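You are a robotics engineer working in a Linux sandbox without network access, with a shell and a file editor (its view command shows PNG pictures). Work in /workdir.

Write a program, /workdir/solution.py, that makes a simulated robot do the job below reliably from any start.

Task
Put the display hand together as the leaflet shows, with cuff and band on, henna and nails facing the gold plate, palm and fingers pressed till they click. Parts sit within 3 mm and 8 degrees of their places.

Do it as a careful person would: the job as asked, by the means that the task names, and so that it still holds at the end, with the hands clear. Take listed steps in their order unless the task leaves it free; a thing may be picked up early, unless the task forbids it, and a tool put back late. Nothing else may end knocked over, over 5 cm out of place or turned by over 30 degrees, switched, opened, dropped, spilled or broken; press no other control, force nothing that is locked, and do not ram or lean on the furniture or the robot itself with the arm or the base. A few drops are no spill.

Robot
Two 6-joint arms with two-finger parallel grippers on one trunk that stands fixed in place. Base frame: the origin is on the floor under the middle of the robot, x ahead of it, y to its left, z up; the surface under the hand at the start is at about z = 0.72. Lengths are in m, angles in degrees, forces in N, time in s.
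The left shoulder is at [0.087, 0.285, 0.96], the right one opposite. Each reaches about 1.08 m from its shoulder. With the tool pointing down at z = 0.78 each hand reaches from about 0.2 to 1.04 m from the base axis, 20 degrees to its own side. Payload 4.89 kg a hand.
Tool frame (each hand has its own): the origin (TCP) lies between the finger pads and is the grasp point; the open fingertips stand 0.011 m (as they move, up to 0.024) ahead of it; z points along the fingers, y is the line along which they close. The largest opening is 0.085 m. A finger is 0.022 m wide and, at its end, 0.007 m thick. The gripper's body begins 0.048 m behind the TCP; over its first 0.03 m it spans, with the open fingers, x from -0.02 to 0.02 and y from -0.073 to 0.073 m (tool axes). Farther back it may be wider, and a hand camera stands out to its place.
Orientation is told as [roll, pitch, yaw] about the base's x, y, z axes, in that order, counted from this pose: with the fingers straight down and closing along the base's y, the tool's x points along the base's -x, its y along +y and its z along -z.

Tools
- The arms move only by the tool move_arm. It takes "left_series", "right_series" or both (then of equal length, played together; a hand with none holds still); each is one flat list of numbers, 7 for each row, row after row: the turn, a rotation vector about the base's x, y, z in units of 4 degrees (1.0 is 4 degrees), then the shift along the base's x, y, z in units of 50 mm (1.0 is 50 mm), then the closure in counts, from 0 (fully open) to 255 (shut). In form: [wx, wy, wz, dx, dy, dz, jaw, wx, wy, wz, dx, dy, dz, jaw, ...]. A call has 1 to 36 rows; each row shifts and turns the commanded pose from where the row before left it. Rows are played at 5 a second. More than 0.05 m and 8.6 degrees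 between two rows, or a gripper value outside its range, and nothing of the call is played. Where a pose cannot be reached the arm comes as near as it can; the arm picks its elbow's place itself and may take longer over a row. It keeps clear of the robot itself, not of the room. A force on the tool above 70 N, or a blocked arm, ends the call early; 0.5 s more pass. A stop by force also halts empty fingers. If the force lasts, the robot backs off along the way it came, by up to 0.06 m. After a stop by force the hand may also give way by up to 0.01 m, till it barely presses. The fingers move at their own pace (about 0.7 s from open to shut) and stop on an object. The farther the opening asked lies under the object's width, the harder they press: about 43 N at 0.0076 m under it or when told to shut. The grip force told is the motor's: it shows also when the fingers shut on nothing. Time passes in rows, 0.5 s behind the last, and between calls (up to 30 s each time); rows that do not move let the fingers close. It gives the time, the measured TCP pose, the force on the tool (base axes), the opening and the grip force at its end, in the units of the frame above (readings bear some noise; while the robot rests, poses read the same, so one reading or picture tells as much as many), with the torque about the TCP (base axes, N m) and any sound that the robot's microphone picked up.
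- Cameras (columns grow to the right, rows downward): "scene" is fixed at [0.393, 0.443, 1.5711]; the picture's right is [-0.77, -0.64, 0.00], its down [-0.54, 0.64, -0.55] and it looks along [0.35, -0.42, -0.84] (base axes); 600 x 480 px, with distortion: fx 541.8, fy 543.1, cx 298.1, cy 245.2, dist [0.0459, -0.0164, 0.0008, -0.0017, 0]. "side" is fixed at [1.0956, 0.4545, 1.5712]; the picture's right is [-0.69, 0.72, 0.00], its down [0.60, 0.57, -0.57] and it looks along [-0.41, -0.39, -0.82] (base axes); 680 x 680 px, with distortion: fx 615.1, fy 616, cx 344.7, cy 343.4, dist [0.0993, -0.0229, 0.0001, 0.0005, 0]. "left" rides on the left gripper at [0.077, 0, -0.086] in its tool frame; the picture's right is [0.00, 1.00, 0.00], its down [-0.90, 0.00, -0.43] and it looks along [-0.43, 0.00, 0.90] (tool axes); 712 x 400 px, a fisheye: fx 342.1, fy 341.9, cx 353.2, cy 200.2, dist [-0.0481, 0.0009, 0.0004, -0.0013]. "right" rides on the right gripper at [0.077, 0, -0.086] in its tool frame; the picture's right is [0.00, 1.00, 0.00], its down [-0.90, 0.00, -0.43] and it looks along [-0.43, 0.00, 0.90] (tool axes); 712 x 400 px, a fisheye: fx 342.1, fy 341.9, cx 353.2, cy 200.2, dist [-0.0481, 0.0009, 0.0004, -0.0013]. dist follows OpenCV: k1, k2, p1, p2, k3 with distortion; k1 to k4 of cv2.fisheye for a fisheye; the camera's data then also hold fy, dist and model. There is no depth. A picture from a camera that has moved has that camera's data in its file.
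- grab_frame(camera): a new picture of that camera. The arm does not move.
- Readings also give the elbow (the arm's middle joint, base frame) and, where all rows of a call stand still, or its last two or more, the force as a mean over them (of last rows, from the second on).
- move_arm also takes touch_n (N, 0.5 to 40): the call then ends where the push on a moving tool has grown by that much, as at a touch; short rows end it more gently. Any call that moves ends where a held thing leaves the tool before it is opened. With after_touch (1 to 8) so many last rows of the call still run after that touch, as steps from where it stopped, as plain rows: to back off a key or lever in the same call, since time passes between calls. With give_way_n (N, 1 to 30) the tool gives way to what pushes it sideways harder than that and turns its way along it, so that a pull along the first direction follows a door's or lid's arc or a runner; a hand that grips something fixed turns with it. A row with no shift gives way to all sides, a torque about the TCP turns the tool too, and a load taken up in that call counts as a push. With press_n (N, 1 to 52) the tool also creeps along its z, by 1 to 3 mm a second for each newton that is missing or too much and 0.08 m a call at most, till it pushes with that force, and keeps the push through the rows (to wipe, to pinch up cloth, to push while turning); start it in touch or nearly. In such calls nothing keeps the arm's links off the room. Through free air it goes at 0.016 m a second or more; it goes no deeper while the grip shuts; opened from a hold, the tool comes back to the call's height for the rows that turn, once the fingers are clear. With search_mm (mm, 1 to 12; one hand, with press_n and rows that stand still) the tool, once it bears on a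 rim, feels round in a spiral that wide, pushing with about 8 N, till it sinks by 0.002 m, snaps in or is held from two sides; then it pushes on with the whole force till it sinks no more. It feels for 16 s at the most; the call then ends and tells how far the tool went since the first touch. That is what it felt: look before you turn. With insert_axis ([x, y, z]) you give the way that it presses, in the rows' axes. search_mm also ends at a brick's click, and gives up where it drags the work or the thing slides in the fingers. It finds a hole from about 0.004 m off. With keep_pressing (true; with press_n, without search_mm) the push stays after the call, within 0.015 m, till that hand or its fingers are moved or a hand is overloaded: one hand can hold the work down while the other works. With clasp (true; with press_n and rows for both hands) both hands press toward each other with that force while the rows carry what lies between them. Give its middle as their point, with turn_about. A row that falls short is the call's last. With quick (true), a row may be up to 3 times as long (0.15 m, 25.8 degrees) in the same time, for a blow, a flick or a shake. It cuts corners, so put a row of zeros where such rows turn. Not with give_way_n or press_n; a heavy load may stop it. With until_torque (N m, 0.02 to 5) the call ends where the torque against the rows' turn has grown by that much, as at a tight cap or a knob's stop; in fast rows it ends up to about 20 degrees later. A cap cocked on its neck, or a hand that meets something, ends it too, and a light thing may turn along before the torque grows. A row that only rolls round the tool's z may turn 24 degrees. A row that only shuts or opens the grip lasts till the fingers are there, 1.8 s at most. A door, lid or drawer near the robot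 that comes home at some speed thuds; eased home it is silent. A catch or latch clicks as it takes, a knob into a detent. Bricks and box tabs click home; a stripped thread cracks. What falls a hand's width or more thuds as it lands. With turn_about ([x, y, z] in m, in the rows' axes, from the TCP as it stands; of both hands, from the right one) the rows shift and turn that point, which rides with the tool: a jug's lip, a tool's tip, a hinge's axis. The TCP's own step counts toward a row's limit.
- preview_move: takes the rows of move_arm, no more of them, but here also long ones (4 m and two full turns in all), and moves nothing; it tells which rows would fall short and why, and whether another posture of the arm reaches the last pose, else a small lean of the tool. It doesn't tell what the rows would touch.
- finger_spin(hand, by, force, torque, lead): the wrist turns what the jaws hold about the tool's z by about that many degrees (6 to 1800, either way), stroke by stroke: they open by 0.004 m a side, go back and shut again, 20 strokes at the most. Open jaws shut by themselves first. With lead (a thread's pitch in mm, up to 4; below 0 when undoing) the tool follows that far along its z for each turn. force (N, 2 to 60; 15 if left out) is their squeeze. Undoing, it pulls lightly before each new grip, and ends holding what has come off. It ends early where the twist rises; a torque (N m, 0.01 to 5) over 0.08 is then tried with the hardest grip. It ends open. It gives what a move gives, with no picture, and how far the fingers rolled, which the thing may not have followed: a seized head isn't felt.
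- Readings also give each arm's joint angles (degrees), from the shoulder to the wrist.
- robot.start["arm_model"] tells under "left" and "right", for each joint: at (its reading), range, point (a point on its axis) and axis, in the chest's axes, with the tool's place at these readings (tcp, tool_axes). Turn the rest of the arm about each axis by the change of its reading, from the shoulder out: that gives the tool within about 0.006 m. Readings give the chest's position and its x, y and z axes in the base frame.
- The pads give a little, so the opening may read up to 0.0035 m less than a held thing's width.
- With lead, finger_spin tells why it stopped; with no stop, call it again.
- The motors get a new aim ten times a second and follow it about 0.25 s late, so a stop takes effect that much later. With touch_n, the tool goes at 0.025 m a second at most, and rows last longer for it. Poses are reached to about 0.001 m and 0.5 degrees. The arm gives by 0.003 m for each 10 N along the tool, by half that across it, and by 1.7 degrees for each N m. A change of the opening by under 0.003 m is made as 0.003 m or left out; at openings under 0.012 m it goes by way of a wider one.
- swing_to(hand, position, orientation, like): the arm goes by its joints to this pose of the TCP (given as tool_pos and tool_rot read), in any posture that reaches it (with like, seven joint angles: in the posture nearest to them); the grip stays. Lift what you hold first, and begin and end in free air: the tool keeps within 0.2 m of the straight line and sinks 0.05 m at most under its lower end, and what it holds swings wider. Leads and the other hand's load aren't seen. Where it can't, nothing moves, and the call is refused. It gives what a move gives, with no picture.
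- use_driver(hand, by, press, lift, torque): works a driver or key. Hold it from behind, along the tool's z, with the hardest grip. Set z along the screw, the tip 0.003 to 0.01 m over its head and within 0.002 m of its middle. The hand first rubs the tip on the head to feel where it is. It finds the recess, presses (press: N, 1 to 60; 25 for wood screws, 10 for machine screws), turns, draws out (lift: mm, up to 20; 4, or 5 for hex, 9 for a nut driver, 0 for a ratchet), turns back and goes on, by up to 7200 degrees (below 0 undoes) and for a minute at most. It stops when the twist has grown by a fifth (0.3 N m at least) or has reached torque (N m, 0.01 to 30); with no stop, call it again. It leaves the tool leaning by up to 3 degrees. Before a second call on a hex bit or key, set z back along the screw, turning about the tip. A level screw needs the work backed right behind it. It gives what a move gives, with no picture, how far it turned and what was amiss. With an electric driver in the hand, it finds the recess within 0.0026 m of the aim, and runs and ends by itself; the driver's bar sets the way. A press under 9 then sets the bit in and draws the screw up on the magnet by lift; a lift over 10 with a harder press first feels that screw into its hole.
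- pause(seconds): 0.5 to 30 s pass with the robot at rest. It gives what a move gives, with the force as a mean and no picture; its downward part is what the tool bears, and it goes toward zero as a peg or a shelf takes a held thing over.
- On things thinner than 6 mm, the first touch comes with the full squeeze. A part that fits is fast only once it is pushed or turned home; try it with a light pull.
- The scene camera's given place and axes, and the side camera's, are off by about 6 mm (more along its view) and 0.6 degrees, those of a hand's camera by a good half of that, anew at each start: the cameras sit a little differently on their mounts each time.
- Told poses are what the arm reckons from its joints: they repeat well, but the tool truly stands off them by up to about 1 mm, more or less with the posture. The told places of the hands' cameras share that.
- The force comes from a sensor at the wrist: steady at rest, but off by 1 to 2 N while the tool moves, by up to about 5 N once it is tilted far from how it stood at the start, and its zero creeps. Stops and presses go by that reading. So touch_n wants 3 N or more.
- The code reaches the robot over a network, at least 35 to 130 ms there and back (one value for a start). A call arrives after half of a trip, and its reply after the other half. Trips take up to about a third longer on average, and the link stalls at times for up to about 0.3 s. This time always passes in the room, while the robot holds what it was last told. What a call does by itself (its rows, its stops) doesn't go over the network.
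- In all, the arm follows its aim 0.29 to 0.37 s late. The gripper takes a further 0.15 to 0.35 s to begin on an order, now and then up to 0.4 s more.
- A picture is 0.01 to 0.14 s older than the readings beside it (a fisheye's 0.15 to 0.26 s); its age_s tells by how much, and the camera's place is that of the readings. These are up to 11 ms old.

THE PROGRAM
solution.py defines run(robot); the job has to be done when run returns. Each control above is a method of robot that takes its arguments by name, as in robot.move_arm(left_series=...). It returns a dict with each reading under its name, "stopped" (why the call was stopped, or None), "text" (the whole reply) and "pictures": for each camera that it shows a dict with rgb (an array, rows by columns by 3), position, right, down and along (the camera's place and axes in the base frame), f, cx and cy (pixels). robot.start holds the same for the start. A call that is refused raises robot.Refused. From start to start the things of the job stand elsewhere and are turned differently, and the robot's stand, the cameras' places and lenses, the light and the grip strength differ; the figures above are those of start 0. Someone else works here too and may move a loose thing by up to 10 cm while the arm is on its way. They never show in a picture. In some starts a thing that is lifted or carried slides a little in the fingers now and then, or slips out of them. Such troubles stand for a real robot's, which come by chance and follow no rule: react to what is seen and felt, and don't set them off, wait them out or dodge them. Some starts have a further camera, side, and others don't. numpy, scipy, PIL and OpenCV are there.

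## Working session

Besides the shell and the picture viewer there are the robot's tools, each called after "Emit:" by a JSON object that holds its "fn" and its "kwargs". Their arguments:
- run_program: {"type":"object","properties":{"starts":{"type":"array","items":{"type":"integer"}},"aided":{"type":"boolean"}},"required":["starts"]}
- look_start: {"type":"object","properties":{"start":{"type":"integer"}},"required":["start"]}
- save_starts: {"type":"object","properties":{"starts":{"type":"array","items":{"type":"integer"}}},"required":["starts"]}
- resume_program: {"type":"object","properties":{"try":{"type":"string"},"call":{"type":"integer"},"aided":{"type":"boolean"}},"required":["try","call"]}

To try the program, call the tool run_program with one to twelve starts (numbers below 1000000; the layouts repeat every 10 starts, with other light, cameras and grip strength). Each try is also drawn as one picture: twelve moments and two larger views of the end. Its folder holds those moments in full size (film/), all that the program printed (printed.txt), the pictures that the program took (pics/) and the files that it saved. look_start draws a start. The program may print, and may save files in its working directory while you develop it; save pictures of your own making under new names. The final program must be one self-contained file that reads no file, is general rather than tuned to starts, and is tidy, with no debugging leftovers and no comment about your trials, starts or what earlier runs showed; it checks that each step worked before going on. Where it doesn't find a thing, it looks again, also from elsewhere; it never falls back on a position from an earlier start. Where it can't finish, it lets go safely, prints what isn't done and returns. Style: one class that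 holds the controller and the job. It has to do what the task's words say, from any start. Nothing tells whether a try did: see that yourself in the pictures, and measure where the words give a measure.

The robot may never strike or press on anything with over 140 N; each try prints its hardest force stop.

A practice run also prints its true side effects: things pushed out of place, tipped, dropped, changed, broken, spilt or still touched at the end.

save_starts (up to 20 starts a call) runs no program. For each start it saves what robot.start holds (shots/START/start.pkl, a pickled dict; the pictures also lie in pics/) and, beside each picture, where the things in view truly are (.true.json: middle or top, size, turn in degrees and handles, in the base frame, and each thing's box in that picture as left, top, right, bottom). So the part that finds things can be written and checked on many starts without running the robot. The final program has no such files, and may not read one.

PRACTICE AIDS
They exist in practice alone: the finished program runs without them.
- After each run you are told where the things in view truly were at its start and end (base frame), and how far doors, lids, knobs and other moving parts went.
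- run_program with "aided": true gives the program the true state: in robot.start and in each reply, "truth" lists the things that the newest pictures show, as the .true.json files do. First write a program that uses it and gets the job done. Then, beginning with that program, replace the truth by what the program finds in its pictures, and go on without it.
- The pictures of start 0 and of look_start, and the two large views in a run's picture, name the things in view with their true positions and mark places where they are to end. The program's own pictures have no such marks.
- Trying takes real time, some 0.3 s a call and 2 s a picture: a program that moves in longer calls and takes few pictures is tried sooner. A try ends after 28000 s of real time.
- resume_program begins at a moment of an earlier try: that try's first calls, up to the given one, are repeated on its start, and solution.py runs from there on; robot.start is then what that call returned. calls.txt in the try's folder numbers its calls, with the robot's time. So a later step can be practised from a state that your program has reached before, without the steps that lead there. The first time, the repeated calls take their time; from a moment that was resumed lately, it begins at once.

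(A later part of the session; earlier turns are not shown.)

```bash
cd /workdir && mkdir -p w && python3 -c "
import cv2, numpy as np, os
for name,rng in (('a',range(0,6)),('b',[6,7,8,9,10,12])):
    ims=[cv2.imread(f'shots/{i}/pics/000_scene.png') for i in rng]
    print([i.shape for i in ims])
    H=max(i.shape[0] for i in ims);W=max(i.shape[1] for i in ims)
    ims=[cv2.copyMakeBorder(i,0,H-i.shape[0],0,W-i.shape[1],0) for i in ims]
    cv2.imwrite(f'w/scene_{name}.png',np.vstack([np.hstack(ims[:3]),np.hstack(ims[3:])]))
"
python3 - <<'E'
import json,glob,pickle
for s in list(range(11))+[12,13]:
    T={}
    for f in glob.glob(f'/workdir/shots/{s}/pics/*.true.json'):
        for t in json.load(open(f))['things']: T[t['name']]=t
    d=pickle.load(open(f'/workdir/shots/{s}/start.pkl','rb'))
    print('==',s,d['left_tool_pos'],d['right_tool_pos'],d['chest position'],list(d['pictures']), d['pictures']['scene']['position'])
    for n,t in sorted(T.items()):
        print('  ',n,{k:v for k,v in t.items() if k not in('name','box')})
E
```

```text
[(480, 600, 3), (480, 600, 3), (480, 600, 3), (480, 600, 3), (480, 600, 3), (480, 600, 3)]
[(480, 600, 3), (480, 600, 3), (480, 600, 3), (480, 600, 3), (480, 600, 3), (480, 600, 3)]
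== 0 [0.6516, 0.4001, 1.0194] [0.6342, -0.205, 1.0676] [0.0001, 0.0, 0.96] ['scene', 'right', 'left', 'side'] [0.393  0.443  1.5711]
   blue felt board {'centre': [0.79, 0.024, 0.731], 'size': [0.7, 0.29, 0.022], 'yaw': 179.0, 'tilt': 0, 'foot_top_z': [0.72, 0.742]}
   display hand leaflet {'centre': [0.808, -0.237, 0.853], 'size': [0.42, 0.193, 0.265], 'yaw': -179.0, 'tilt': 0, 'foot_top_z': [0.72, 0.985]}
   jewelled cuff {'centre': [0.918, 0.098, 0.735], 'size': [0.061, 0.061, 0.016], 'yaw': -157.0, 'tilt': 0, 'foot_top_z': [0.727, 0.743]}
   teal pile {'centre': [0.321, -0.088, 0.77], 'size': [0.163, 0.178, 0.02], 'yaw': 0.0, 'tilt': 0, 'foot_top_z': [0.76, 0.78]}
   wedding band {'centre': [1.041, 0.09, 0.741], 'size': [0.022, 0.022, 0.008], 'yaw': 179.0, 'tilt': 0, 'foot_top_z': [0.737, 0.745]}
   wooden index finger {'centre': [0.485, 0.195, 0.728], 'size': [0.019, 0.019, 0.073], 'yaw': 99.0, 'tilt': 92, 'foot_top_z': [0.714, 0.742]}
   wooden little finger {'centre': [0.687, -0.045, 0.735], 'size': [0.019, 0.019, 0.061], 'yaw': 22.0, 'tilt': 93, 'foot_top_z': [0.721, 0.749]}
   wooden middle finger {'centre': [0.612, 0.096, 0.768], 'size': [0.019, 0.019, 0.082], 'yaw': 99.0, 'tilt': 0, 'foot_top_z': [0.727, 0.809]}
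   wooden palm {'centre': [0.848, -0.078, 0.739], 'size': [0.111, 0.024, 0.09], 'yaw': -10.0, 'tilt': 90, 'foot_top_z': [0.727, 0.751]}
   wooden ring finger {'centre': [0.715, 0.0, 0.735], 'size': [0.019, 0.019, 0.076], 'yaw': 73.0, 'tilt': 92, 'foot_top_z': [0.721, 0.749]}
   wooden thumb {'centre': [0.557, -0.072, 0.736], 'size': [0.029, 0.019, 0.058], 'yaw': 34.0, 'tilt': 89, 'foot_top_z': [0.722, 0.749]}
   wrist stand {'centre': [0.783, 0.119, 0.766], 'size': [0.12, 0.1, 0.078], 'yaw': -176.0, 'tilt': 0, 'foot_top_z': [0.727, 0.805]}
== 1 [0.6234, 0.3645, 1.0754] [0.5926, -0.2318, 1.0458] [-0.0001, -0.0, 0.9599] ['scene', 'right', 'left', 'side'] [1.199  0.5342 1.4611]
   display hand leaflet {'centre': [0.79, -0.232, 0.853], 'size': [0.42, 0.193, 0.265], 'yaw': 180.0, 'tilt': 0, 'foot_top_z': [0.72, 0.985]}
   folded baby t-shirt {'centre': [0.321, -0.085, 0.73], 'size': [0.163, 0.178, 0.02], 'yaw': -1.0, 'tilt': 0, 'foot_top_z': [0.718, 0.742]}
   jewelled cuff {'centre': [0.968, 0.113, 0.735], 'size': [0.061, 0.061, 0.016], 'yaw': 107.0, 'tilt': 0, 'foot_top_z': [0.727, 0.743]}
   teal pile {'centre': [0.321, -0.088, 0.77], 'size': [0.163, 0.178, 0.02], 'yaw': 0.0, 'tilt': 0, 'foot_top_z': [0.76, 0.78]}
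   wedding band {'centre': [1.04, 0.09, 0.741], 'size': [0.022, 0.022, 0.008], 'yaw': 180.0, 'tilt': 0, 'foot_top_z': [0.737, 0.745]}
   wooden index finger {'centre': [0.494, 0.102, 0.735], 'size': [0.019, 0.019, 0.073], 'yaw': 28.0, 'tilt': 92, 'foot_top_z': [0.721, 0.749]}
   wooden little finger {'centre': [0.53, -0.054, 0.735], 'size': [0.019, 0.019, 0.061], 'yaw': 22.0, 'tilt': 93, 'foot_top_z': [0.721, 0.749]}
   wooden middle finger {'centre': [0.61, 0.09, 0.768], 'size': [0.019, 0.019, 0.082], 'yaw': 100.0, 'tilt': 0, 'foot_top_z': [0.727, 0.809]}
   wooden palm {'centre': [0.813, -0.06, 0.739], 'size': [0.111, 0.024, 0.09], 'yaw': -164.0, 'tilt': 90, 'foot_top_z': [0.727, 0.751]}
   wooden ring finger {'centre': [0.463, -0.068, 0.735], 'size': [0.019, 0.019, 0.076], 'yaw': 20.0, 'tilt': 92, 'foot_top_z': [0.721, 0.749]}
   wooden thumb {'centre': [0.685, -0.075, 0.736], 'size': [0.029, 0.019, 0.058], 'yaw': -85.0, 'tilt': 89, 'foot_top_z': [0.722, 0.749]}
   wrist stand {'centre': [0.8, 0.127, 0.766], 'size': [0.12, 0.1, 0.078], 'yaw': -9.0, 'tilt': 0, 'foot_top_z': [0.727, 0.805]}
== 2 [0.5556, 0.2636, 1.0087] [0.6541, -0.2898, 0.9925] [-0.0002, 0.0002, 0.9599] ['scene', 'right', 'left', 'side'] [1.1178 0.4237 1.59  ]
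   blue felt board {'centre': [0.79, 0.02, 0.731], 'size': [0.7, 0.29, 0.022], 'yaw': 180.0, 'tilt': 0, 'foot_top_z': [0.72, 0.742]}
   display hand leaflet {'centre': [0.789, -0.239, 0.853], 'size': [0.42, 0.193, 0.265], 'yaw': -180.0, 'tilt': 0, 'foot_top_z': [0.72, 0.985]}
   jewelled cuff {'centre': [1.003, 0.182, 0.733], 'size': [0.061, 0.061, 0.016], 'yaw': 25.0, 'tilt': 9, 'foot_top_z': [0.718, 0.747]}
   teal pile {'centre': [0.321, -0.088, 0.77], 'size': [0.163, 0.178, 0.02], 'yaw': 0.0, 'tilt': 0, 'foot_top_z': [0.76, 0.78]}
   wedding band {'centre': [1.04, 0.09, 0.741], 'size': [0.022, 0.022, 0.008], 'yaw': 180.0, 'tilt': 0, 'foot_top_z': [0.737, 0.745]}
   wooden index finger {'centre': [0.552, 0.157, 0.734], 'size': [0.019, 0.019, 0.073], 'yaw': 27.0, 'tilt': 91, 'foot_top_z': [0.722, 0.746]}
   wooden little finger {'centre': [0.489, -0.061, 0.735], 'size': [0.019, 0.019, 0.061], 'yaw': 92.0, 'tilt': 93, 'foot_top_z': [0.721, 0.749]}
   wooden middle finger {'centre': [0.61, 0.09, 0.768], 'size': [0.019, 0.019, 0.082], 'yaw': 100.0, 'tilt': 0, 'foot_top_z': [0.727, 0.809]}
   wooden palm {'centre': [0.817, -0.083, 0.739], 'size': [0.111, 0.024, 0.09], 'yaw': 16.0, 'tilt': 90, 'foot_top_z': [0.727, 0.751]}
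   wooden ring finger {'centre': [0.573, 0.04, 0.735], 'size': [0.019, 0.019, 0.076], 'yaw': 125.0, 'tilt': 92, 'foot_top_z': [0.721, 0.749]}
   wooden thumb {'centre': [0.568, -0.088, 0.735], 'size': [0.029, 0.019, 0.058], 'yaw': 131.0, 'tilt': 90, 'foot_top_z': [0.723, 0.748]}
   wrist stand {'centre': [0.727, 0.155, 0.766], 'size': [0.12, 0.1, 0.078], 'yaw': 111.0, 'tilt': 0, 'foot_top_z': [0.727, 0.805]}
== 3 [0.6491, 0.3879, 1.0469] [0.544, -0.1343, 1.064] [0.0002, 0.0, 0.9601] ['scene', 'right', 'left', 'side'] [1.2572 0.3888 1.5262]
   blue felt board {'centre': [0.79, 0.02, 0.731], 'size': [0.7, 0.29, 0.022], 'yaw': 180.0, 'tilt': 0, 'foot_top_z': [0.72, 0.742]}
   display hand leaflet {'centre': [0.79, -0.232, 0.853], 'size': [0.42, 0.193, 0.265], 'yaw': 180.0, 'tilt': 0, 'foot_top_z': [0.72, 0.985]}
   folded baby t-shirt {'centre': [0.321, -0.085, 0.73], 'size': [0.163, 0.178, 0.02], 'yaw': -1.0, 'tilt': 0, 'foot_top_z': [0.718, 0.742]}
   jewelled cuff {'centre': [0.911, 0.118, 0.735], 'size': [0.061, 0.061, 0.016], 'yaw': -2.0, 'tilt': 0, 'foot_top_z': [0.727, 0.743]}
   teal pile {'centre': [0.321, -0.088, 0.77], 'size': [0.163, 0.178, 0.02], 'yaw': 0.0, 'tilt': 0, 'foot_top_z': [0.76, 0.78]}
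   wedding band {'centre': [1.04, 0.09, 0.741], 'size': [0.022, 0.022, 0.008], 'yaw': 180.0, 'tilt': 0, 'foot_top_z': [0.737, 0.745]}
   wooden index finger {'centre': [0.487, 0.074, 0.735], 'size': [0.019, 0.019, 0.073], 'yaw': 40.0, 'tilt': 92, 'foot_top_z': [0.721, 0.749]}
   wooden little finger {'centre': [0.549, -0.115, 0.734], 'size': [0.019, 0.019, 0.061], 'yaw': 152.0, 'tilt': 91, 'foot_top_z': [0.722, 0.746]}
   wooden middle finger {'centre': [0.61, 0.09, 0.768], 'size': [0.019, 0.019, 0.082], 'yaw': 100.0, 'tilt': 0, 'foot_top_z': [0.727, 0.809]}
   wooden palm {'centre': [0.972, -0.024, 0.739], 'size': [0.111, 0.024, 0.09], 'yaw': 116.0, 'tilt': 90, 'foot_top_z': [0.727, 0.751]}
   wooden ring finger {'centre': [0.632, -0.015, 0.735], 'size': [0.019, 0.019, 0.076], 'yaw': 0.0, 'tilt': 92, 'foot_top_z': [0.721, 0.749]}
   wooden thumb {'centre': [0.803, -0.035, 0.736], 'size': [0.029, 0.019, 0.058], 'yaw': 177.0, 'tilt': 89, 'foot_top_z': [0.722, 0.749]}
   wrist stand {'centre': [0.755, 0.131, 0.766], 'size': [0.12, 0.1, 0.078], 'yaw': -115.0, 'tilt': 0, 'foot_top_z': [0.727, 0.805]}
== 4 [0.6276, 0.292, 1.0285] [0.5412, -0.1444, 1.0129] [0.0, 0.0001, 0.9599] ['scene', 'right', 'left', 'side'] [1.4659 0.669  1.6496]
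   blue felt board {'centre': [0.79, 0.02, 0.731], 'size': [0.7, 0.29, 0.022], 'yaw': 180.0, 'tilt': 0, 'foot_top_z': [0.72, 0.742]}
   display hand leaflet {'centre': [0.79, -0.24, 0.853], 'size': [0.42, 0.193, 0.265], 'yaw': -180.0, 'tilt': 0, 'foot_top_z': [0.72, 0.985]}
   folded baby t-shirt {'centre': [0.321, -0.085, 0.73], 'size': [0.163, 0.178, 0.02], 'yaw': -1.0, 'tilt': 0, 'foot_top_z': [0.718, 0.742]}
   jewelled cuff {'centre': [0.917, 0.095, 0.735], 'size': [0.061, 0.061, 0.016], 'yaw': -110.0, 'tilt': 0, 'foot_top_z': [0.727, 0.743]}
   teal pile {'centre': [0.321, -0.088, 0.77], 'size': [0.163, 0.178, 0.02], 'yaw': 0.0, 'tilt': 0, 'foot_top_z': [0.76, 0.78]}
   wedding band {'centre': [1.04, 0.09, 0.741], 'size': [0.022, 0.022, 0.008], 'yaw': 180.0, 'tilt': 0, 'foot_top_z': [0.737, 0.745]}
   wooden index finger {'centre': [0.562, 0.171, 0.733], 'size': [0.019, 0.019, 0.073], 'yaw': 157.0, 'tilt': 102, 'foot_top_z': [0.715, 0.751]}
   wooden little finger {'centre': [0.457, 0.009, 0.735], 'size': [0.019, 0.019, 0.061], 'yaw': -5.0, 'tilt': 93, 'foot_top_z': [0.721, 0.749]}
   wooden middle finger {'centre': [0.61, 0.09, 0.768], 'size': [0.019, 0.019, 0.082], 'yaw': 100.0, 'tilt': 0, 'foot_top_z': [0.727, 0.809]}
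   wooden palm {'centre': [0.944, 0.0, 0.739], 'size': [0.111, 0.024, 0.09], 'yaw': 30.0, 'tilt': 90, 'foot_top_z': [0.727, 0.751]}
   wooden ring finger {'centre': [0.792, -0.021, 0.735], 'size': [0.019, 0.019, 0.076], 'yaw': 89.0, 'tilt': 92, 'foot_top_z': [0.721, 0.749]}
   wooden thumb {'centre': [0.728, -0.096, 0.735], 'size': [0.029, 0.019, 0.058], 'yaw': 90.0, 'tilt': 90, 'foot_top_z': [0.723, 0.748]}
   wrist stand {'centre': [0.76, 0.106, 0.766], 'size': [0.12, 0.1, 0.078], 'yaw': -47.0, 'tilt': 0, 'foot_top_z': [0.727, 0.805]}
== 5 [0.5122, 0.3214, 0.9953] [0.6246, -0.1708, 1.008] [0.0, 0.0001, 0.96] ['scene', 'right', 'left', 'side'] [1.3297 0.5116 1.5348]
   blue felt board {'centre': [0.79, 0.02, 0.731], 'size': [0.7, 0.29, 0.022], 'yaw': 180.0, 'tilt': 0, 'foot_top_z': [0.72, 0.742]}
   display hand leaflet {'centre': [0.755, -0.242, 0.853], 'size': [0.42, 0.193, 0.265], 'yaw': 180.0, 'tilt': 0, 'foot_top_z': [0.72, 0.985]}
   folded baby t-shirt {'centre': [0.321, -0.085, 0.73], 'size': [0.163, 0.178, 0.02], 'yaw': -1.0, 'tilt': 0, 'foot_top_z': [0.718, 0.742]}
   jewelled cuff {'centre': [0.908, 0.064, 0.735], 'size': [0.061, 0.061, 0.016], 'yaw': 7.0, 'tilt': 0, 'foot_top_z': [0.727, 0.743]}
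   teal pile {'centre': [0.321, -0.088, 0.77], 'size': [0.163, 0.178, 0.02], 'yaw': 0.0, 'tilt': 0, 'foot_top_z': [0.76, 0.78]}
   wedding band {'centre': [1.04, 0.09, 0.741], 'size': [0.022, 0.022, 0.008], 'yaw': 180.0, 'tilt': 0, 'foot_top_z': [0.737, 0.745]}
   wooden index finger {'centre': [0.559, 0.174, 0.732], 'size': [0.019, 0.019, 0.073], 'yaw': 81.0, 'tilt': 100, 'foot_top_z': [0.714, 0.751]}
   wooden little finger {'centre': [0.643, -0.047, 0.735], 'size': [0.019, 0.019, 0.061], 'yaw': 93.0, 'tilt': 93, 'foot_top_z': [0.721, 0.749]}
   wooden middle finger {'centre': [0.61, 0.09, 0.768], 'size': [0.019, 0.019, 0.082], 'yaw': 100.0, 'tilt': 0, 'foot_top_z': [0.727, 0.809]}
   wooden palm {'centre': [1.073, -0.097, 0.739], 'size': [0.111, 0.024, 0.09], 'yaw': -163.0, 'tilt': 90, 'foot_top_z': [0.727, 0.751]}
   wooden ring finger {'centre': [0.634, -0.084, 0.735], 'size': [0.019, 0.019, 0.076], 'yaw': 101.0, 'tilt': 92, 'foot_top_z': [0.721, 0.749]}
   wooden thumb {'centre': [0.457, -0.067, 0.735], 'size': [0.029, 0.019, 0.058], 'yaw': -45.0, 'tilt': 89, 'foot_top_z': [0.721, 0.75]}
   wrist stand {'centre': [0.707, 0.143, 0.766], 'size': [0.12, 0.1, 0.078], 'yaw': -97.0, 'tilt': 0, 'foot_top_z': [0.727, 0.805]}
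== 6 [0.6283, 0.2492, 1.0626] [0.5431, -0.139, 1.0839] [0.0, 0.0001, 0.96] ['scene', 'right', 'left', 'side'] [1.5401 0.4698 1.8043]
   blue felt board {'centre': [0.79, 0.02, 0.731], 'size': [0.7, 0.29, 0.022], 'yaw': 180.0, 'tilt': 0, 'foot_top_z': [0.72, 0.742]}
   display hand leaflet {'centre': [0.78, -0.234, 0.853], 'size': [0.42, 0.193, 0.265], 'yaw': 179.0, 'tilt': 0, 'foot_top_z': [0.72, 0.985]}
   folded baby t-shirt {'centre': [0.321, -0.085, 0.73], 'size': [0.163, 0.178, 0.02], 'yaw': -1.0, 'tilt': 0, 'foot_top_z': [0.718, 0.742]}
   jewelled cuff {'centre': [0.931, 0.168, 0.734], 'size': [0.061, 0.061, 0.016], 'yaw': -30.0, 'tilt': 13, 'foot_top_z': [0.718, 0.751]}
   teal pile {'centre': [0.321, -0.088, 0.77], 'size': [0.163, 0.178, 0.02], 'yaw': 0.0, 'tilt': 0, 'foot_top_z': [0.76, 0.78]}
   wedding band {'centre': [1.04, 0.09, 0.741], 'size': [0.022, 0.022, 0.008], 'yaw': 180.0, 'tilt': 0, 'foot_top_z': [0.737, 0.745]}
   wooden index finger {'centre': [0.501, 0.148, 0.735], 'size': [0.019, 0.019, 0.073], 'yaw': 163.0, 'tilt': 92, 'foot_top_z': [0.721, 0.749]}
   wooden little finger {'centre': [0.672, -0.031, 0.735], 'size': [0.019, 0.019, 0.061], 'yaw': 61.0, 'tilt': 93, 'foot_top_z': [0.721, 0.749]}
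   wooden middle finger {'centre': [0.61, 0.09, 0.768], 'size': [0.019, 0.019, 0.082], 'yaw': 100.0, 'tilt': 0, 'foot_top_z': [0.727, 0.809]}
   wooden palm {'centre': [1.05, -0.079, 0.739], 'size': [0.111, 0.024, 0.09], 'yaw': 2.0, 'tilt': 90, 'foot_top_z': [0.727, 0.751]}
   wooden ring finger {'centre': [0.794, -0.072, 0.735], 'size': [0.019, 0.019, 0.076], 'yaw': 41.0, 'tilt': 92, 'foot_top_z': [0.721, 0.749]}
   wooden thumb {'centre': [0.525, -0.014, 0.735], 'size': [0.029, 0.019, 0.058], 'yaw': -30.0, 'tilt': 90, 'foot_top_z': [0.723, 0.748]}
   wrist stand {'centre': [0.755, 0.1, 0.766], 'size': [0.12, 0.1, 0.078], 'yaw': 15.0, 'tilt': 0, 'foot_top_z': [0.727, 0.805]}
== 7 [0.6032, 0.297, 1.0478] [0.6672, -0.2899, 1.0753] [0.0001, 0.0, 0.9602] ['scene', 'right', 'left', 'side'] [1.3504 0.2707 1.5045]
   display hand leaflet {'centre': [0.781, -0.242, 0.853], 'size': [0.42, 0.193, 0.265], 'yaw': 180.0, 'tilt': 0, 'foot_top_z': [0.72, 0.985]}
   jewelled cuff {'centre': [0.717, 0.183, 0.732], 'size': [0.061, 0.061, 0.016], 'yaw': -13.0, 'tilt': 9, 'foot_top_z': [0.719, 0.746]}
   wedding band {'centre': [1.04, 0.09, 0.741], 'size': [0.022, 0.022, 0.008], 'yaw': 180.0, 'tilt': 0, 'foot_top_z': [0.737, 0.745]}
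   wooden index finger {'centre': [0.536, 0.062, 0.735], 'size': [0.019, 0.019, 0.073], 'yaw': 45.0, 'tilt': 92, 'foot_top_z': [0.722, 0.749]}
   wooden little finger {'centre': [0.729, -0.062, 0.735], 'size': [0.019, 0.019, 0.061], 'yaw': 23.0, 'tilt': 93, 'foot_top_z': [0.721, 0.749]}
   wooden middle finger {'centre': [0.61, 0.09, 0.768], 'size': [0.019, 0.019, 0.082], 'yaw': 100.0, 'tilt': 0, 'foot_top_z': [0.727, 0.809]}
   wooden palm {'centre': [0.91, -0.052, 0.739], 'size': [0.111, 0.024, 0.09], 'yaw': -108.0, 'tilt': 90, 'foot_top_z': [0.727, 0.751]}
   wooden ring finger {'centre': [0.789, -0.005, 0.735], 'size': [0.019, 0.019, 0.076], 'yaw': 3.0, 'tilt': 92, 'foot_top_z': [0.721, 0.749]}
   wooden thumb {'centre': [0.47, -0.037, 0.735], 'size': [0.029, 0.019, 0.058], 'yaw': -57.0, 'tilt': 90, 'foot_top_z': [0.723, 0.748]}
   wrist stand {'centre': [0.911, 0.088, 0.766], 'size': [0.12, 0.1, 0.078], 'yaw': -82.0, 'tilt': 0, 'foot_top_z': [0.727, 0.805]}
== 8 [0.5153, 0.3155, 1.0384] [0.5152, -0.221, 1.0493] [-0.0001, -0.0, 0.9601] ['scene', 'right', 'left', 'side'] [1.3948 0.3984 1.3425]
   display hand leaflet {'centre': [0.79, -0.232, 0.853], 'size': [0.42, 0.193, 0.265], 'yaw': 180.0, 'tilt': 0, 'foot_top_z': [0.72, 0.985]}
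   folded baby t-shirt {'centre': [0.321, -0.085, 0.73], 'size': [0.163, 0.178, 0.02], 'yaw': -1.0, 'tilt': 0, 'foot_top_z': [0.718, 0.742]}
   jewelled cuff {'centre': [0.926, 0.137, 0.735], 'size': [0.061, 0.061, 0.016], 'yaw': 143.0, 'tilt': 0, 'foot_top_z': [0.727, 0.743]}
   teal pile {'centre': [0.321, -0.088, 0.77], 'size': [0.163, 0.178, 0.02], 'yaw': 0.0, 'tilt': 0, 'foot_top_z': [0.76, 0.78]}
   wedding band {'centre': [1.04, 0.09, 0.741], 'size': [0.022, 0.022, 0.008], 'yaw': 180.0, 'tilt': 0, 'foot_top_z': [0.737, 0.745]}
   wooden index finger {'centre': [0.449, 0.154, 0.734], 'size': [0.019, 0.019, 0.073], 'yaw': 105.0, 'tilt': 91, 'foot_top_z': [0.722, 0.746]}
   wooden little finger {'centre': [0.487, -0.093, 0.735], 'size': [0.019, 0.019, 0.061], 'yaw': 118.0, 'tilt': 93, 'foot_top_z': [0.721, 0.749]}
   wooden middle finger {'centre': [0.61, 0.09, 0.768], 'size': [0.019, 0.019, 0.082], 'yaw': 100.0, 'tilt': 0, 'foot_top_z': [0.727, 0.809]}
   wooden palm {'centre': [0.89, -0.003, 0.739], 'size': [0.111, 0.024, 0.09], 'yaw': 74.0, 'tilt': 90, 'foot_top_z': [0.727, 0.751]}
   wooden ring finger {'centre': [0.602, 0.038, 0.735], 'size': [0.019, 0.019, 0.076], 'yaw': 71.0, 'tilt': 92, 'foot_top_z': [0.721, 0.749]}
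   wooden thumb {'centre': [0.737, -0.097, 0.735], 'size': [0.029, 0.019, 0.058], 'yaw': 79.0, 'tilt': 90, 'foot_top_z': [0.723, 0.748]}
   wrist stand {'centre': [0.751, 0.154, 0.766], 'size': [0.12, 0.1, 0.078], 'yaw': -58.0, 'tilt': 0, 'foot_top_z': [0.727, 0.805]}
== 9 [0.6384, 0.301, 0.9904] [0.6097, -0.1987, 1.0356] [0.0, -0.0, 0.96] ['scene', 'right', 'left', 'side'] [1.4006 0.6024 1.7968]
   blue felt board {'centre': [0.79, 0.02, 0.731], 'size': [0.7, 0.29, 0.022], 'yaw': 180.0, 'tilt': 0, 'foot_top_z': [0.72, 0.742]}
   display hand leaflet {'centre': [0.799, -0.243, 0.853], 'size': [0.42, 0.193, 0.265], 'yaw': -180.0, 'tilt': 0, 'foot_top_z': [0.72, 0.985]}
   folded baby t-shirt {'centre': [0.321, -0.085, 0.73], 'size': [0.163, 0.178, 0.02], 'yaw': -1.0, 'tilt': 0, 'foot_top_z': [0.718, 0.742]}
   jewelled cuff {'centre': [0.747, 0.171, 0.734], 'size': [0.061, 0.061, 0.016], 'yaw': 162.0, 'tilt': 12, 'foot_top_z': [0.718, 0.749]}
   teal pile {'centre': [0.321, -0.088, 0.77], 'size': [0.163, 0.178, 0.02], 'yaw': 0.0, 'tilt': 0, 'foot_top_z': [0.76, 0.78]}
   wedding band {'centre': [1.04, 0.09, 0.741], 'size': [0.022, 0.022, 0.008], 'yaw': 180.0, 'tilt': 0, 'foot_top_z': [0.737, 0.745]}
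   wooden index finger {'centre': [0.561, 0.129, 0.735], 'size': [0.019, 0.019, 0.073], 'yaw': 70.0, 'tilt': 92, 'foot_top_z': [0.721, 0.749]}
   wooden little finger {'centre': [0.76, -0.024, 0.735], 'size': [0.019, 0.019, 0.061], 'yaw': 28.0, 'tilt': 93, 'foot_top_z': [0.721, 0.749]}
   wooden middle finger {'centre': [0.61, 0.09, 0.768], 'size': [0.019, 0.019, 0.082], 'yaw': 100.0, 'tilt': 0, 'foot_top_z': [0.727, 0.809]}
   wooden palm {'centre': [1.025, -0.083, 0.739], 'size': [0.111, 0.024, 0.09], 'yaw': 9.0, 'tilt': 90, 'foot_top_z': [0.727, 0.751]}
   wooden ring finger {'centre': [0.69, 0.037, 0.735], 'size': [0.019, 0.019, 0.076], 'yaw': 109.0, 'tilt': 92, 'foot_top_z': [0.721, 0.749]}
   wooden thumb {'centre': [0.478, -0.059, 0.736], 'size': [0.029, 0.019, 0.058], 'yaw': -94.0, 'tilt': 89, 'foot_top_z': [0.722, 0.749]}
   wrist stand {'centre': [0.878, 0.073, 0.766], 'size': [0.12, 0.1, 0.078], 'yaw': -144.0, 'tilt': 0, 'foot_top_z': [0.727, 0.805]}
== 10 [0.5742, 0.2657, 1.078] [0.6651, -0.2982, 1.066] [-0.0002, -0.0001, 0.96] ['scene', 'right', 'left', 'side'] [1.3548 0.5016 1.324 ]
   display hand leaflet {'centre': [0.808, -0.237, 0.853], 'size': [0.42, 0.193, 0.265], 'yaw': -179.0, 'tilt': 0, 'foot_top_z': [0.72, 0.985]}
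   jewelled cuff {'centre': [0.918, 0.098, 0.735], 'size': [0.061, 0.061, 0.016], 'yaw': -157.0, 'tilt': 0, 'foot_top_z': [0.727, 0.743]}
   wedding band {'centre': [1.041, 0.09, 0.741], 'size': [0.022, 0.022, 0.008], 'yaw': 179.0, 'tilt': 0, 'foot_top_z': [0.737, 0.745]}
   wooden index finger {'centre': [0.485, 0.195, 0.728], 'size': [0.019, 0.019, 0.073], 'yaw': 99.0, 'tilt': 92, 'foot_top_z': [0.714, 0.742]}
   wooden little finger {'centre': [0.687, -0.045, 0.735], 'size': [0.019, 0.019, 0.061], 'yaw': 22.0, 'tilt': 93, 'foot_top_z': [0.721, 0.749]}
   wooden middle finger {'centre': [0.612, 0.096, 0.768], 'size': [0.019, 0.019, 0.082], 'yaw': 99.0, 'tilt': 0, 'foot_top_z': [0.727, 0.809]}
   wooden palm {'centre': [0.848, -0.078, 0.739], 'size': [0.111, 0.024, 0.09], 'yaw': -10.0, 'tilt': 90, 'foot_top_z': [0.727, 0.751]}
   wooden ring finger {'centre': [0.715, 0.0, 0.735], 'size': [0.019, 0.019, 0.076], 'yaw': 73.0, 'tilt': 92, 'foot_top_z': [0.721, 0.749]}
   wooden thumb {'centre': [0.557, -0.072, 0.736], 'size': [0.029, 0.019, 0.058], 'yaw': 34.0, 'tilt': 89, 'foot_top_z': [0.722, 0.749]}
   wrist stand {'centre': [0.783, 0.119, 0.766], 'size': [0.12, 0.1, 0.078], 'yaw': -176.0, 'tilt': 0, 'foot_top_z': [0.727, 0.805]}
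== 12 [0.5524, 0.3473, 0.9795] [0.5737, -0.2241, 0.9914] [0.0002, -0.0002, 0.9601] ['scene', 'right', 'left', 'side'] [1.2102 0.4374 1.512 ]
   blue felt board {'centre': [0.79, 0.02, 0.731], 'size': [0.7, 0.29, 0.022], 'yaw': 180.0, 'tilt': 0, 'foot_top_z': [0.72, 0.742]}
   display hand leaflet {'centre': [0.79, -0.232, 0.853], 'size': [0.42, 0.193, 0.265], 'yaw': 180.0, 'tilt': 0, 'foot_top_z': [0.72, 0.985]}
   folded baby t-shirt {'centre': [0.321, -0.085, 0.73], 'size': [0.163, 0.178, 0.02], 'yaw': -1.0, 'tilt': 0, 'foot_top_z': [0.718, 0.742]}
   jewelled cuff {'centre': [1.003, 0.182, 0.733], 'size': [0.061, 0.061, 0.016], 'yaw': 25.0, 'tilt': 9, 'foot_top_z': [0.718, 0.747]}
   teal pile {'centre': [0.321, -0.088, 0.77], 'size': [0.163, 0.178, 0.02], 'yaw': 0.0, 'tilt': 0, 'foot_top_z': [0.76, 0.78]}
   wedding band {'centre': [1.04, 0.09, 0.741], 'size': [0.022, 0.022, 0.008], 'yaw': 180.0, 'tilt': 0, 'foot_top_z': [0.737, 0.745]}
   wooden index finger {'centre': [0.552, 0.157, 0.734], 'size': [0.019, 0.019, 0.073], 'yaw': 27.0, 'tilt': 91, 'foot_top_z': [0.722, 0.746]}
   wooden little finger {'centre': [0.489, -0.061, 0.735], 'size': [0.019, 0.019, 0.061], 'yaw': 92.0, 'tilt': 93, 'foot_top_z': [0.721, 0.749]}
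   wooden middle finger {'centre': [0.61, 0.09, 0.768], 'size': [0.019, 0.019, 0.082], 'yaw': 100.0, 'tilt': 0, 'foot_top_z': [0.727, 0.809]}
   wooden palm {'centre': [0.817, -0.083, 0.739], 'size': [0.111, 0.024, 0.09], 'yaw': 16.0, 'tilt': 90, 'foot_top_z': [0.727, 0.751]}
   wooden ring finger {'centre': [0.573, 0.04, 0.735], 'size': [0.019, 0.019, 0.076], 'yaw': 125.0, 'tilt': 92, 'foot_top_z': [0.721, 0.749]}
   wooden thumb {'centre': [0.568, -0.088, 0.735], 'size': [0.029, 0.019, 0.058], 'yaw': 131.0, 'tilt': 90, 'foot_top_z': [0.723, 0.748]}
   wrist stand {'centre': [0.727, 0.155, 0.766], 'size': [0.12, 0.1, 0.078], 'yaw': 111.0, 'tilt': 0, 'foot_top_z': [0.727, 0.805]}
== 13 [0.5558, 0.3383, 0.9985] [0.5905, -0.1964, 1.0677] [-0.0001, 0.0, 0.9601] ['scene', 'right', 'left', 'side'] [1.2615 0.4579 1.456 ]
   display hand leaflet {'centre': [0.79, -0.232, 0.853], 'size': [0.42, 0.193, 0.265], 'yaw': 180.0, 'tilt': 0, 'foot_top_z': [0.72, 0.985]}
   folded baby t-shirt {'centre': [0.321, -0.085, 0.73], 'size': [0.163, 0.178, 0.02], 'yaw': -1.0, 'tilt': 0, 'foot_top_z': [0.718, 0.742]}
   jewelled cuff {'centre': [0.911, 0.118, 0.735], 'size': [0.061, 0.061, 0.016], 'yaw': -2.0, 'tilt': 0, 'foot_top_z': [0.727, 0.743]}
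   teal pile {'centre': [0.321, -0.088, 0.77], 'size': [0.163, 0.178, 0.02], 'yaw': 0.0, 'tilt': 0, 'foot_top_z': [0.76, 0.78]}
   wedding band {'centre': [1.04, 0.09, 0.741], 'size': [0.022, 0.022, 0.008], 'yaw': 180.0, 'tilt': 0, 'foot_top_z': [0.737, 0.745]}
   wooden index finger {'centre': [0.487, 0.074, 0.735], 'size': [0.019, 0.019, 0.073], 'yaw': 40.0, 'tilt': 92, 'foot_top_z': [0.721, 0.749]}
   wooden little finger {'centre': [0.549, -0.115, 0.734], 'size': [0.019, 0.019, 0.061], 'yaw': 152.0, 'tilt': 91, 'foot_top_z': [0.722, 0.746]}
   wooden middle finger {'centre': [0.61, 0.09, 0.768], 'size': [0.019, 0.019, 0.082], 'yaw': 100.0, 'tilt': 0, 'foot_top_z': [0.727, 0.809]}
   wooden palm {'centre': [0.972, -0.024, 0.739], 'size': [0.111, 0.024, 0.09], 'yaw': 116.0, 'tilt': 90, 'foot_top_z': [0.727, 0.751]}
   wooden ring finger {'centre': [0.632, -0.015, 0.735], 'size': [0.019, 0.019, 0.076], 'yaw': 0.0, 'tilt': 92, 'foot_top_z': [0.721, 0.749]}
   wooden thumb {'centre': [0.803, -0.035, 0.736], 'size': [0.029, 0.019, 0.058], 'yaw': 177.0, 'tilt': 89, 'foot_top_z': [0.722, 0.749]}
   wrist stand {'centre': [0.755, 0.131, 0.766], 'size': [0.12, 0.1, 0.078], 'yaw': -115.0, 'tilt': 0, 'foot_top_z': [0.727, 0.805]}
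```

View /workdir/w/scene_a.png

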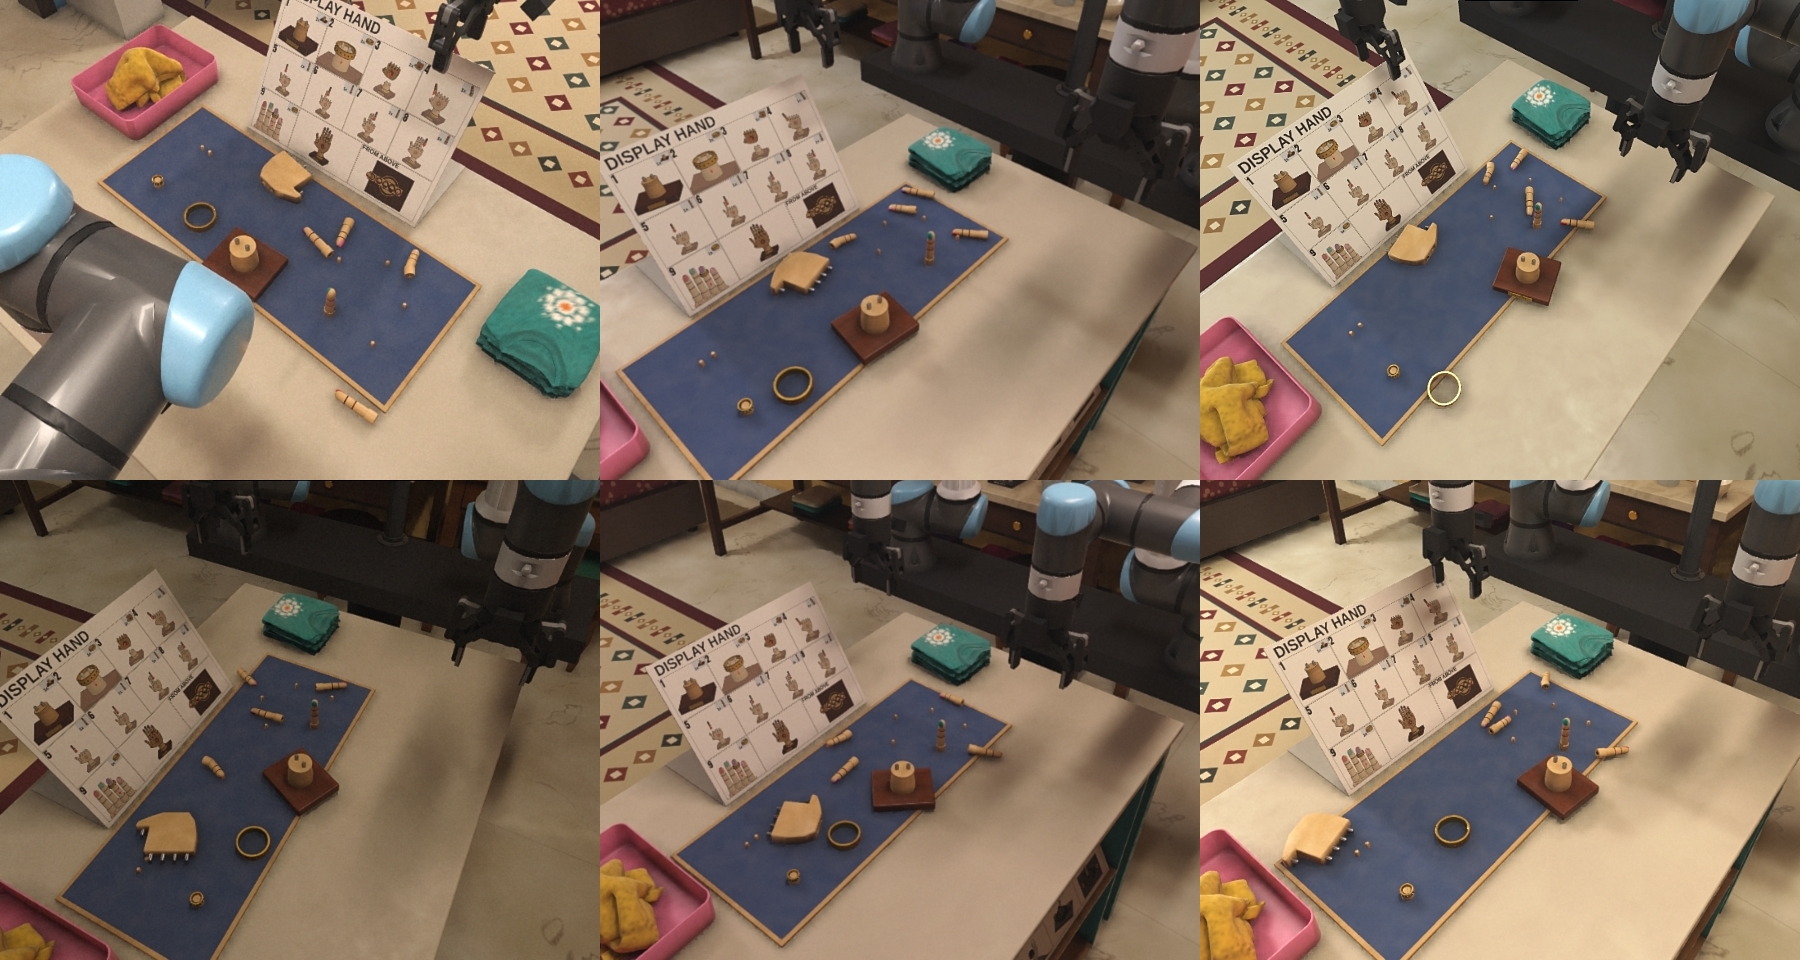

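View /workdir/w/scene_b.png

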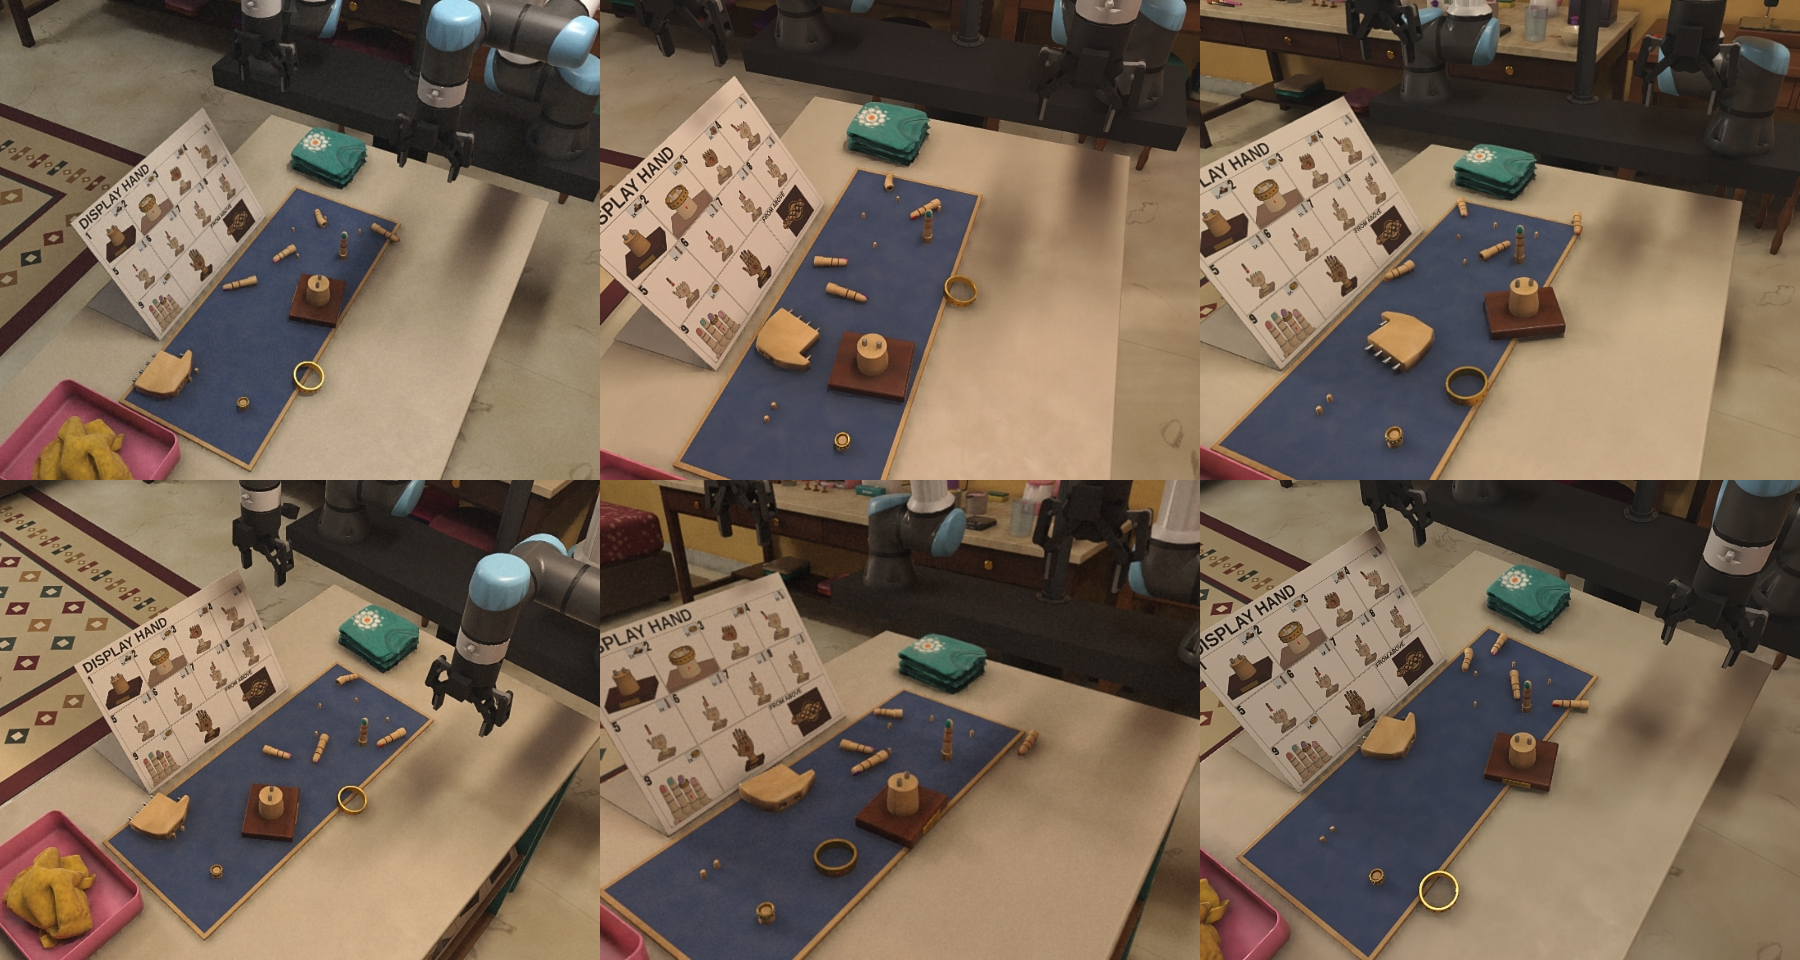

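```bash
mkdir -p /workdir/dev && cd /workdir && cat > dev/base0.py <<'E'
import numpy as np, pickle, time
from scipy.spatial.transform import Rotation as Rot
R0=np.diag([-1.,1.,-1.])
CAM_P=np.array([0.077,0,-0.086])
CAM_R=np.array([[0,1,0],[-0.9036,0,-0.4284],[-0.4284,0,0.9036]]).T
def unit(v):
    v=np.asarray(v,float); return v/np.linalg.norm(v)
class B:
    def __init__(s,robot):
        s.r=robot; s.last=robot.start; s.jaw={'left':0,'right':0}; s.n=0
    def pose(s,h,rep=None):
        rep=rep or s.last
        return np.array(rep[h+'_tool_pos']), Rot.from_euler('xyz',rep[h+'_tool_rot'],degrees=True).as_matrix()@R0
    def rows(s,h,p,R=None,jaw=None,step=0.04,turn=8):
        p0,Ra=s.pose(h)
        if R is None: R=Ra
        if jaw is not None: s.jaw[h]=jaw
        w=np.degrees(Rot.from_matrix(R@Ra.T).as_rotvec()); d=np.asarray(p)-p0
        n=max(1,int(np.ceil(max(np.linalg.norm(w)/turn,np.linalg.norm(d)/step))))
        return [[*(w/n/4),*(d/n/0.05),s.jaw[h]]]*n
    def play(s,h,rows,**k):
        for i in range(0,len(rows),36):
            s.last=s.r.move_arm(**{h+'_series':[float(x) for r in rows[i:i+36] for x in r]},**k)
            if s.last['stopped']:
                print('STOP',s.last['stopped']); break
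        return s.last
    def move(s,h,p,R=None,jaw=None,step=0.04,turn=8,**k):
        r=s.play(h,s.rows(h,p,R,jaw,step,turn),**k)
        q,Q=s.pose(h)
        print('move',h,np.round(p,4),'err',np.round((q-p)*1000,1),'F',r[h+'_ft_force'],'w',r[h+'_gripper_width'],'q',r[h+'_joint angles'],'t',r['time'],list(r.get('pictures',{})))
        return r
    def campose(s,target,along,dist,right):
        a=unit(along); r=unit(np.asarray(right,float)-a*np.dot(right,a)); d=np.cross(a,r)
        R=np.stack([r,d,a],1)@CAM_R.T
        return np.asarray(target)-a*dist-R@CAM_P,R
    def shot(s,h,name):
        s.last=s.r.pause(seconds=0.5)
        rep=s.r.grab_frame(camera=h)
        pickle.dump(dict(rep=rep,last=s.last),open(f'{name}.pkl','wb'))
        return rep
E
cat > dev/e1.py <<'E'
def run(robot):
    b=B(robot); h='left'
    print(robot.start.get('truth'))
    n=unit([0,0.265,0.193]); up=unit([0,-0.193,0.265]); c=np.array([0.808,-0.237,0.853])
    p,R=b.campose(c,-n,0.33,[-1,0,0])
    r=b.move(h,p,R); print(r['text']); print(r.keys())
    r=b.shot(h,'l_all'); print(r['text']); print(r.keys())
    for j,v in enumerate((0.06,-0.03,-0.115)):
        for i,u in enumerate((0.15,0.05,-0.05,-0.15)):
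            al=-n if j<2 else unit([0,-0.6,-0.8])
            p,R=b.campose(c+up*v+[u,0,0],al,0.165,[-1,0,0])
            b.move(h,p,R); b.shot(h,f'l_{j}{i}')
E
cat dev/base0.py dev/e1.py > solution.py
```

```text
(no output)
```

Emit:
{"fn": "run_program", "kwargs": {"starts": [0], "aided": true}}

```text
start 0: the program ran to its end; ended at 36 s after 39 calls; force stops 0; side effects: none; picture: runs/002_start0/film.png
truly, at the start (base frame, m): wrist stand middle [0.783, 0.119, 0.766], turned -176.0 degrees; jewelled cuff middle [0.918, 0.098, 0.735], turned -157.0 degrees; wedding band middle [1.041, 0.09, 0.741], turned 179.0 degrees; wooden palm middle [0.848, -0.078, 0.739], turned -10.0 degrees; wooden thumb middle [0.557, -0.072, 0.736], turned 34.0 degrees; wooden index finger middle [0.485, 0.195, 0.728], turned 99.0 degrees; wooden middle finger middle [0.612, 0.096, 0.768], turned 99.0 degrees; wooden ring finger middle [0.715, 0.0, 0.735], turned 73.0 degrees; wooden little finger middle [0.687, -0.045, 0.735], turned 22.0 degrees; display hand leaflet middle [0.808, -0.237, 0.853], turned -179.0 degrees; blue felt board middle [0.79, 0.024, 0.731], turned 179.0 degrees; teal pile middle [0.321, -0.088, 0.77], turned 0.0 degrees
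truly, at the end (base frame, m): wrist stand middle [0.781, 0.129, 0.766], turned -177.0 degrees; jewelled cuff middle [0.877, 0.102, 0.735], turned -159.0 degrees; wedding band middle [0.993, 0.096, 0.741], turned 179.0 degrees; wooden palm middle [0.801, -0.074, 0.739], turned -9.0 degrees; wooden thumb middle [0.516, -0.069, 0.735], turned 36.0 degrees; wooden index finger middle [0.485, 0.195, 0.728], turned 99.0 degrees; wooden middle finger middle [0.562, 0.099, 0.768], turned 104.0 degrees; wooden ring finger middle [0.667, 0.003, 0.735], turned 74.0 degrees; wooden little finger middle [0.642, -0.042, 0.735], turned 23.0 degrees; blue felt board middle [0.742, 0.028, 0.731], turned 180.0 degrees; display hand leaflet middle [0.808, -0.237, 0.853], turned -179.0 degrees; teal pile middle [0.311, -0.092, 0.77], turned 3.0 degrees; folded baby t-shirt middle [0.31, -0.084, 0.75], turned 4.0 degrees; folded baby t-shirt middle [0.307, -0.088, 0.73], turned 3.0 degrees
left_joint angles', 'left_elbow', 'right_tool_pos', 'right_tool_rot', 'right_ft_force', 'right_moment', 'right_gripper_width', 'right_gripper_force', 'right_joint angles', 'right_elbow', "left joints allow a turn about the tool's z of", 'chest position', 'chest axes', 'truth', 'pictures'])
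taken
dict_keys(['stopped', 'text', 'taken', 'truth', 'pictures'])
move left [ 0.958  -0.2092  0.907 ] err [-65.2  72.1  20.4] F [-1.1, -1.5, 0.2] w 0.0851 q [12.3, 93.5, 0.0, 1.7, 143.4, 16.5, 139.2] t 6.8 []
move left [ 0.858  -0.2092  0.907 ] err [25.2 57.4 16.4] F [-1.6, -1.5, 0.5] w 0.0851 q [13.4, 94.2, 0.0, 1.1, 146.0, 17.4, 141.7] t 8.9 []
move left [ 0.758  -0.2092  0.907 ] err [-0.1  0.1 -0. ] F [0.3, -1.2, 0.4] w 0.0851 q [19.7, 74.0, 0.0, 48.6, 182.9, 22.5, 152.3] t 11.6 []
move left [ 0.658  -0.2092  0.907 ] err [ 0.5 -0.2 -0.1] F [-0.8, -1.8, 0.3] w 0.0851 q [22.4, 64.5, 0.0, 71.2, 199.3, 24.9, 155.8] t 14.1 []
STOP stopped in row 6 (left hand): the arm was blocked; the commanded pose is now the measured one
move left [ 0.958  -0.1562  0.8343] err [-162.   -29.8   42. ] F [-1.1, -1.2, 0.3] w 0.0851 q [17.2, 79.9, 0.0, 39.9, 175.3, 19.6, 147.0] t 16.9 []
STOP stopped in row 3 (left hand): the arm was blocked (forearm on something outside); the commanded pose is now the measured one
move left [ 0.858  -0.1562  0.8343] err [-39.1 -23.2  42.4] F [-1.3, -2.4, 0.7] w 0.0851 q [16.2, 83.3, 0.0, 32.3, 170.0, 18.5, 144.3] t 19.3 []
STOP stopped in row 2 (left hand): the arm was blocked; the commanded pose is now the measured one
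move left [ 0.758  -0.1562  0.8343] err [ 53.1 -20.9  40.5] F [-1.0, -2.1, 0.4] w 0.0851 q [16.3, 82.1, 0.0, 35.7, 173.9, 18.8, 145.9] t 21.4 []
move left [ 0.658  -0.1562  0.8343] err [1.4 1.2 1.5] F [-0.4, -2.3, 0.0] w 0.0851 q [18.2, 68.7, 0.0, 76.0, 204.3, 21.3, 151.2] t 24.1 []
STOP stopped in row 7 (left hand): the arm was blocked; the commanded pose is now the measured one
move left [ 0.958  -0.1105  0.7838] err [-127.4  -21.    22.5] F [-1.7, -1.8, 0.2] w 0.0851 q [13.6, 77.2, 0.0, 45.8, 152.6, 23.7, 122.2] t 27.1 []
move left [ 0.858  -0.1105  0.7838] err [-0.5  0.7 -1. ] F [-1.6, -1.9, 0.6] w 0.0851 q [12.6, 77.5, 0.0, 42.1, 141.7, 30.0, 115.3] t 29.4 []
move left [ 0.758  -0.1105  0.7838] err [0.2 0.1 0.2] F [-0.1, -1.3, -0.4] w 0.0851 q [14.4, 65.9, 0.0, 69.4, 160.7, 31.3, 118.8] t 31.9 []
move left [ 0.658  -0.1105  0.7838] err [-0.6 -0.1 -0.1] F [-0.2, -1.3, 0.6] w 0.0851 q [16.5, 58.9, 0.0, 88.6, 176.2, 32.0, 122.9] t 34.6 []
```

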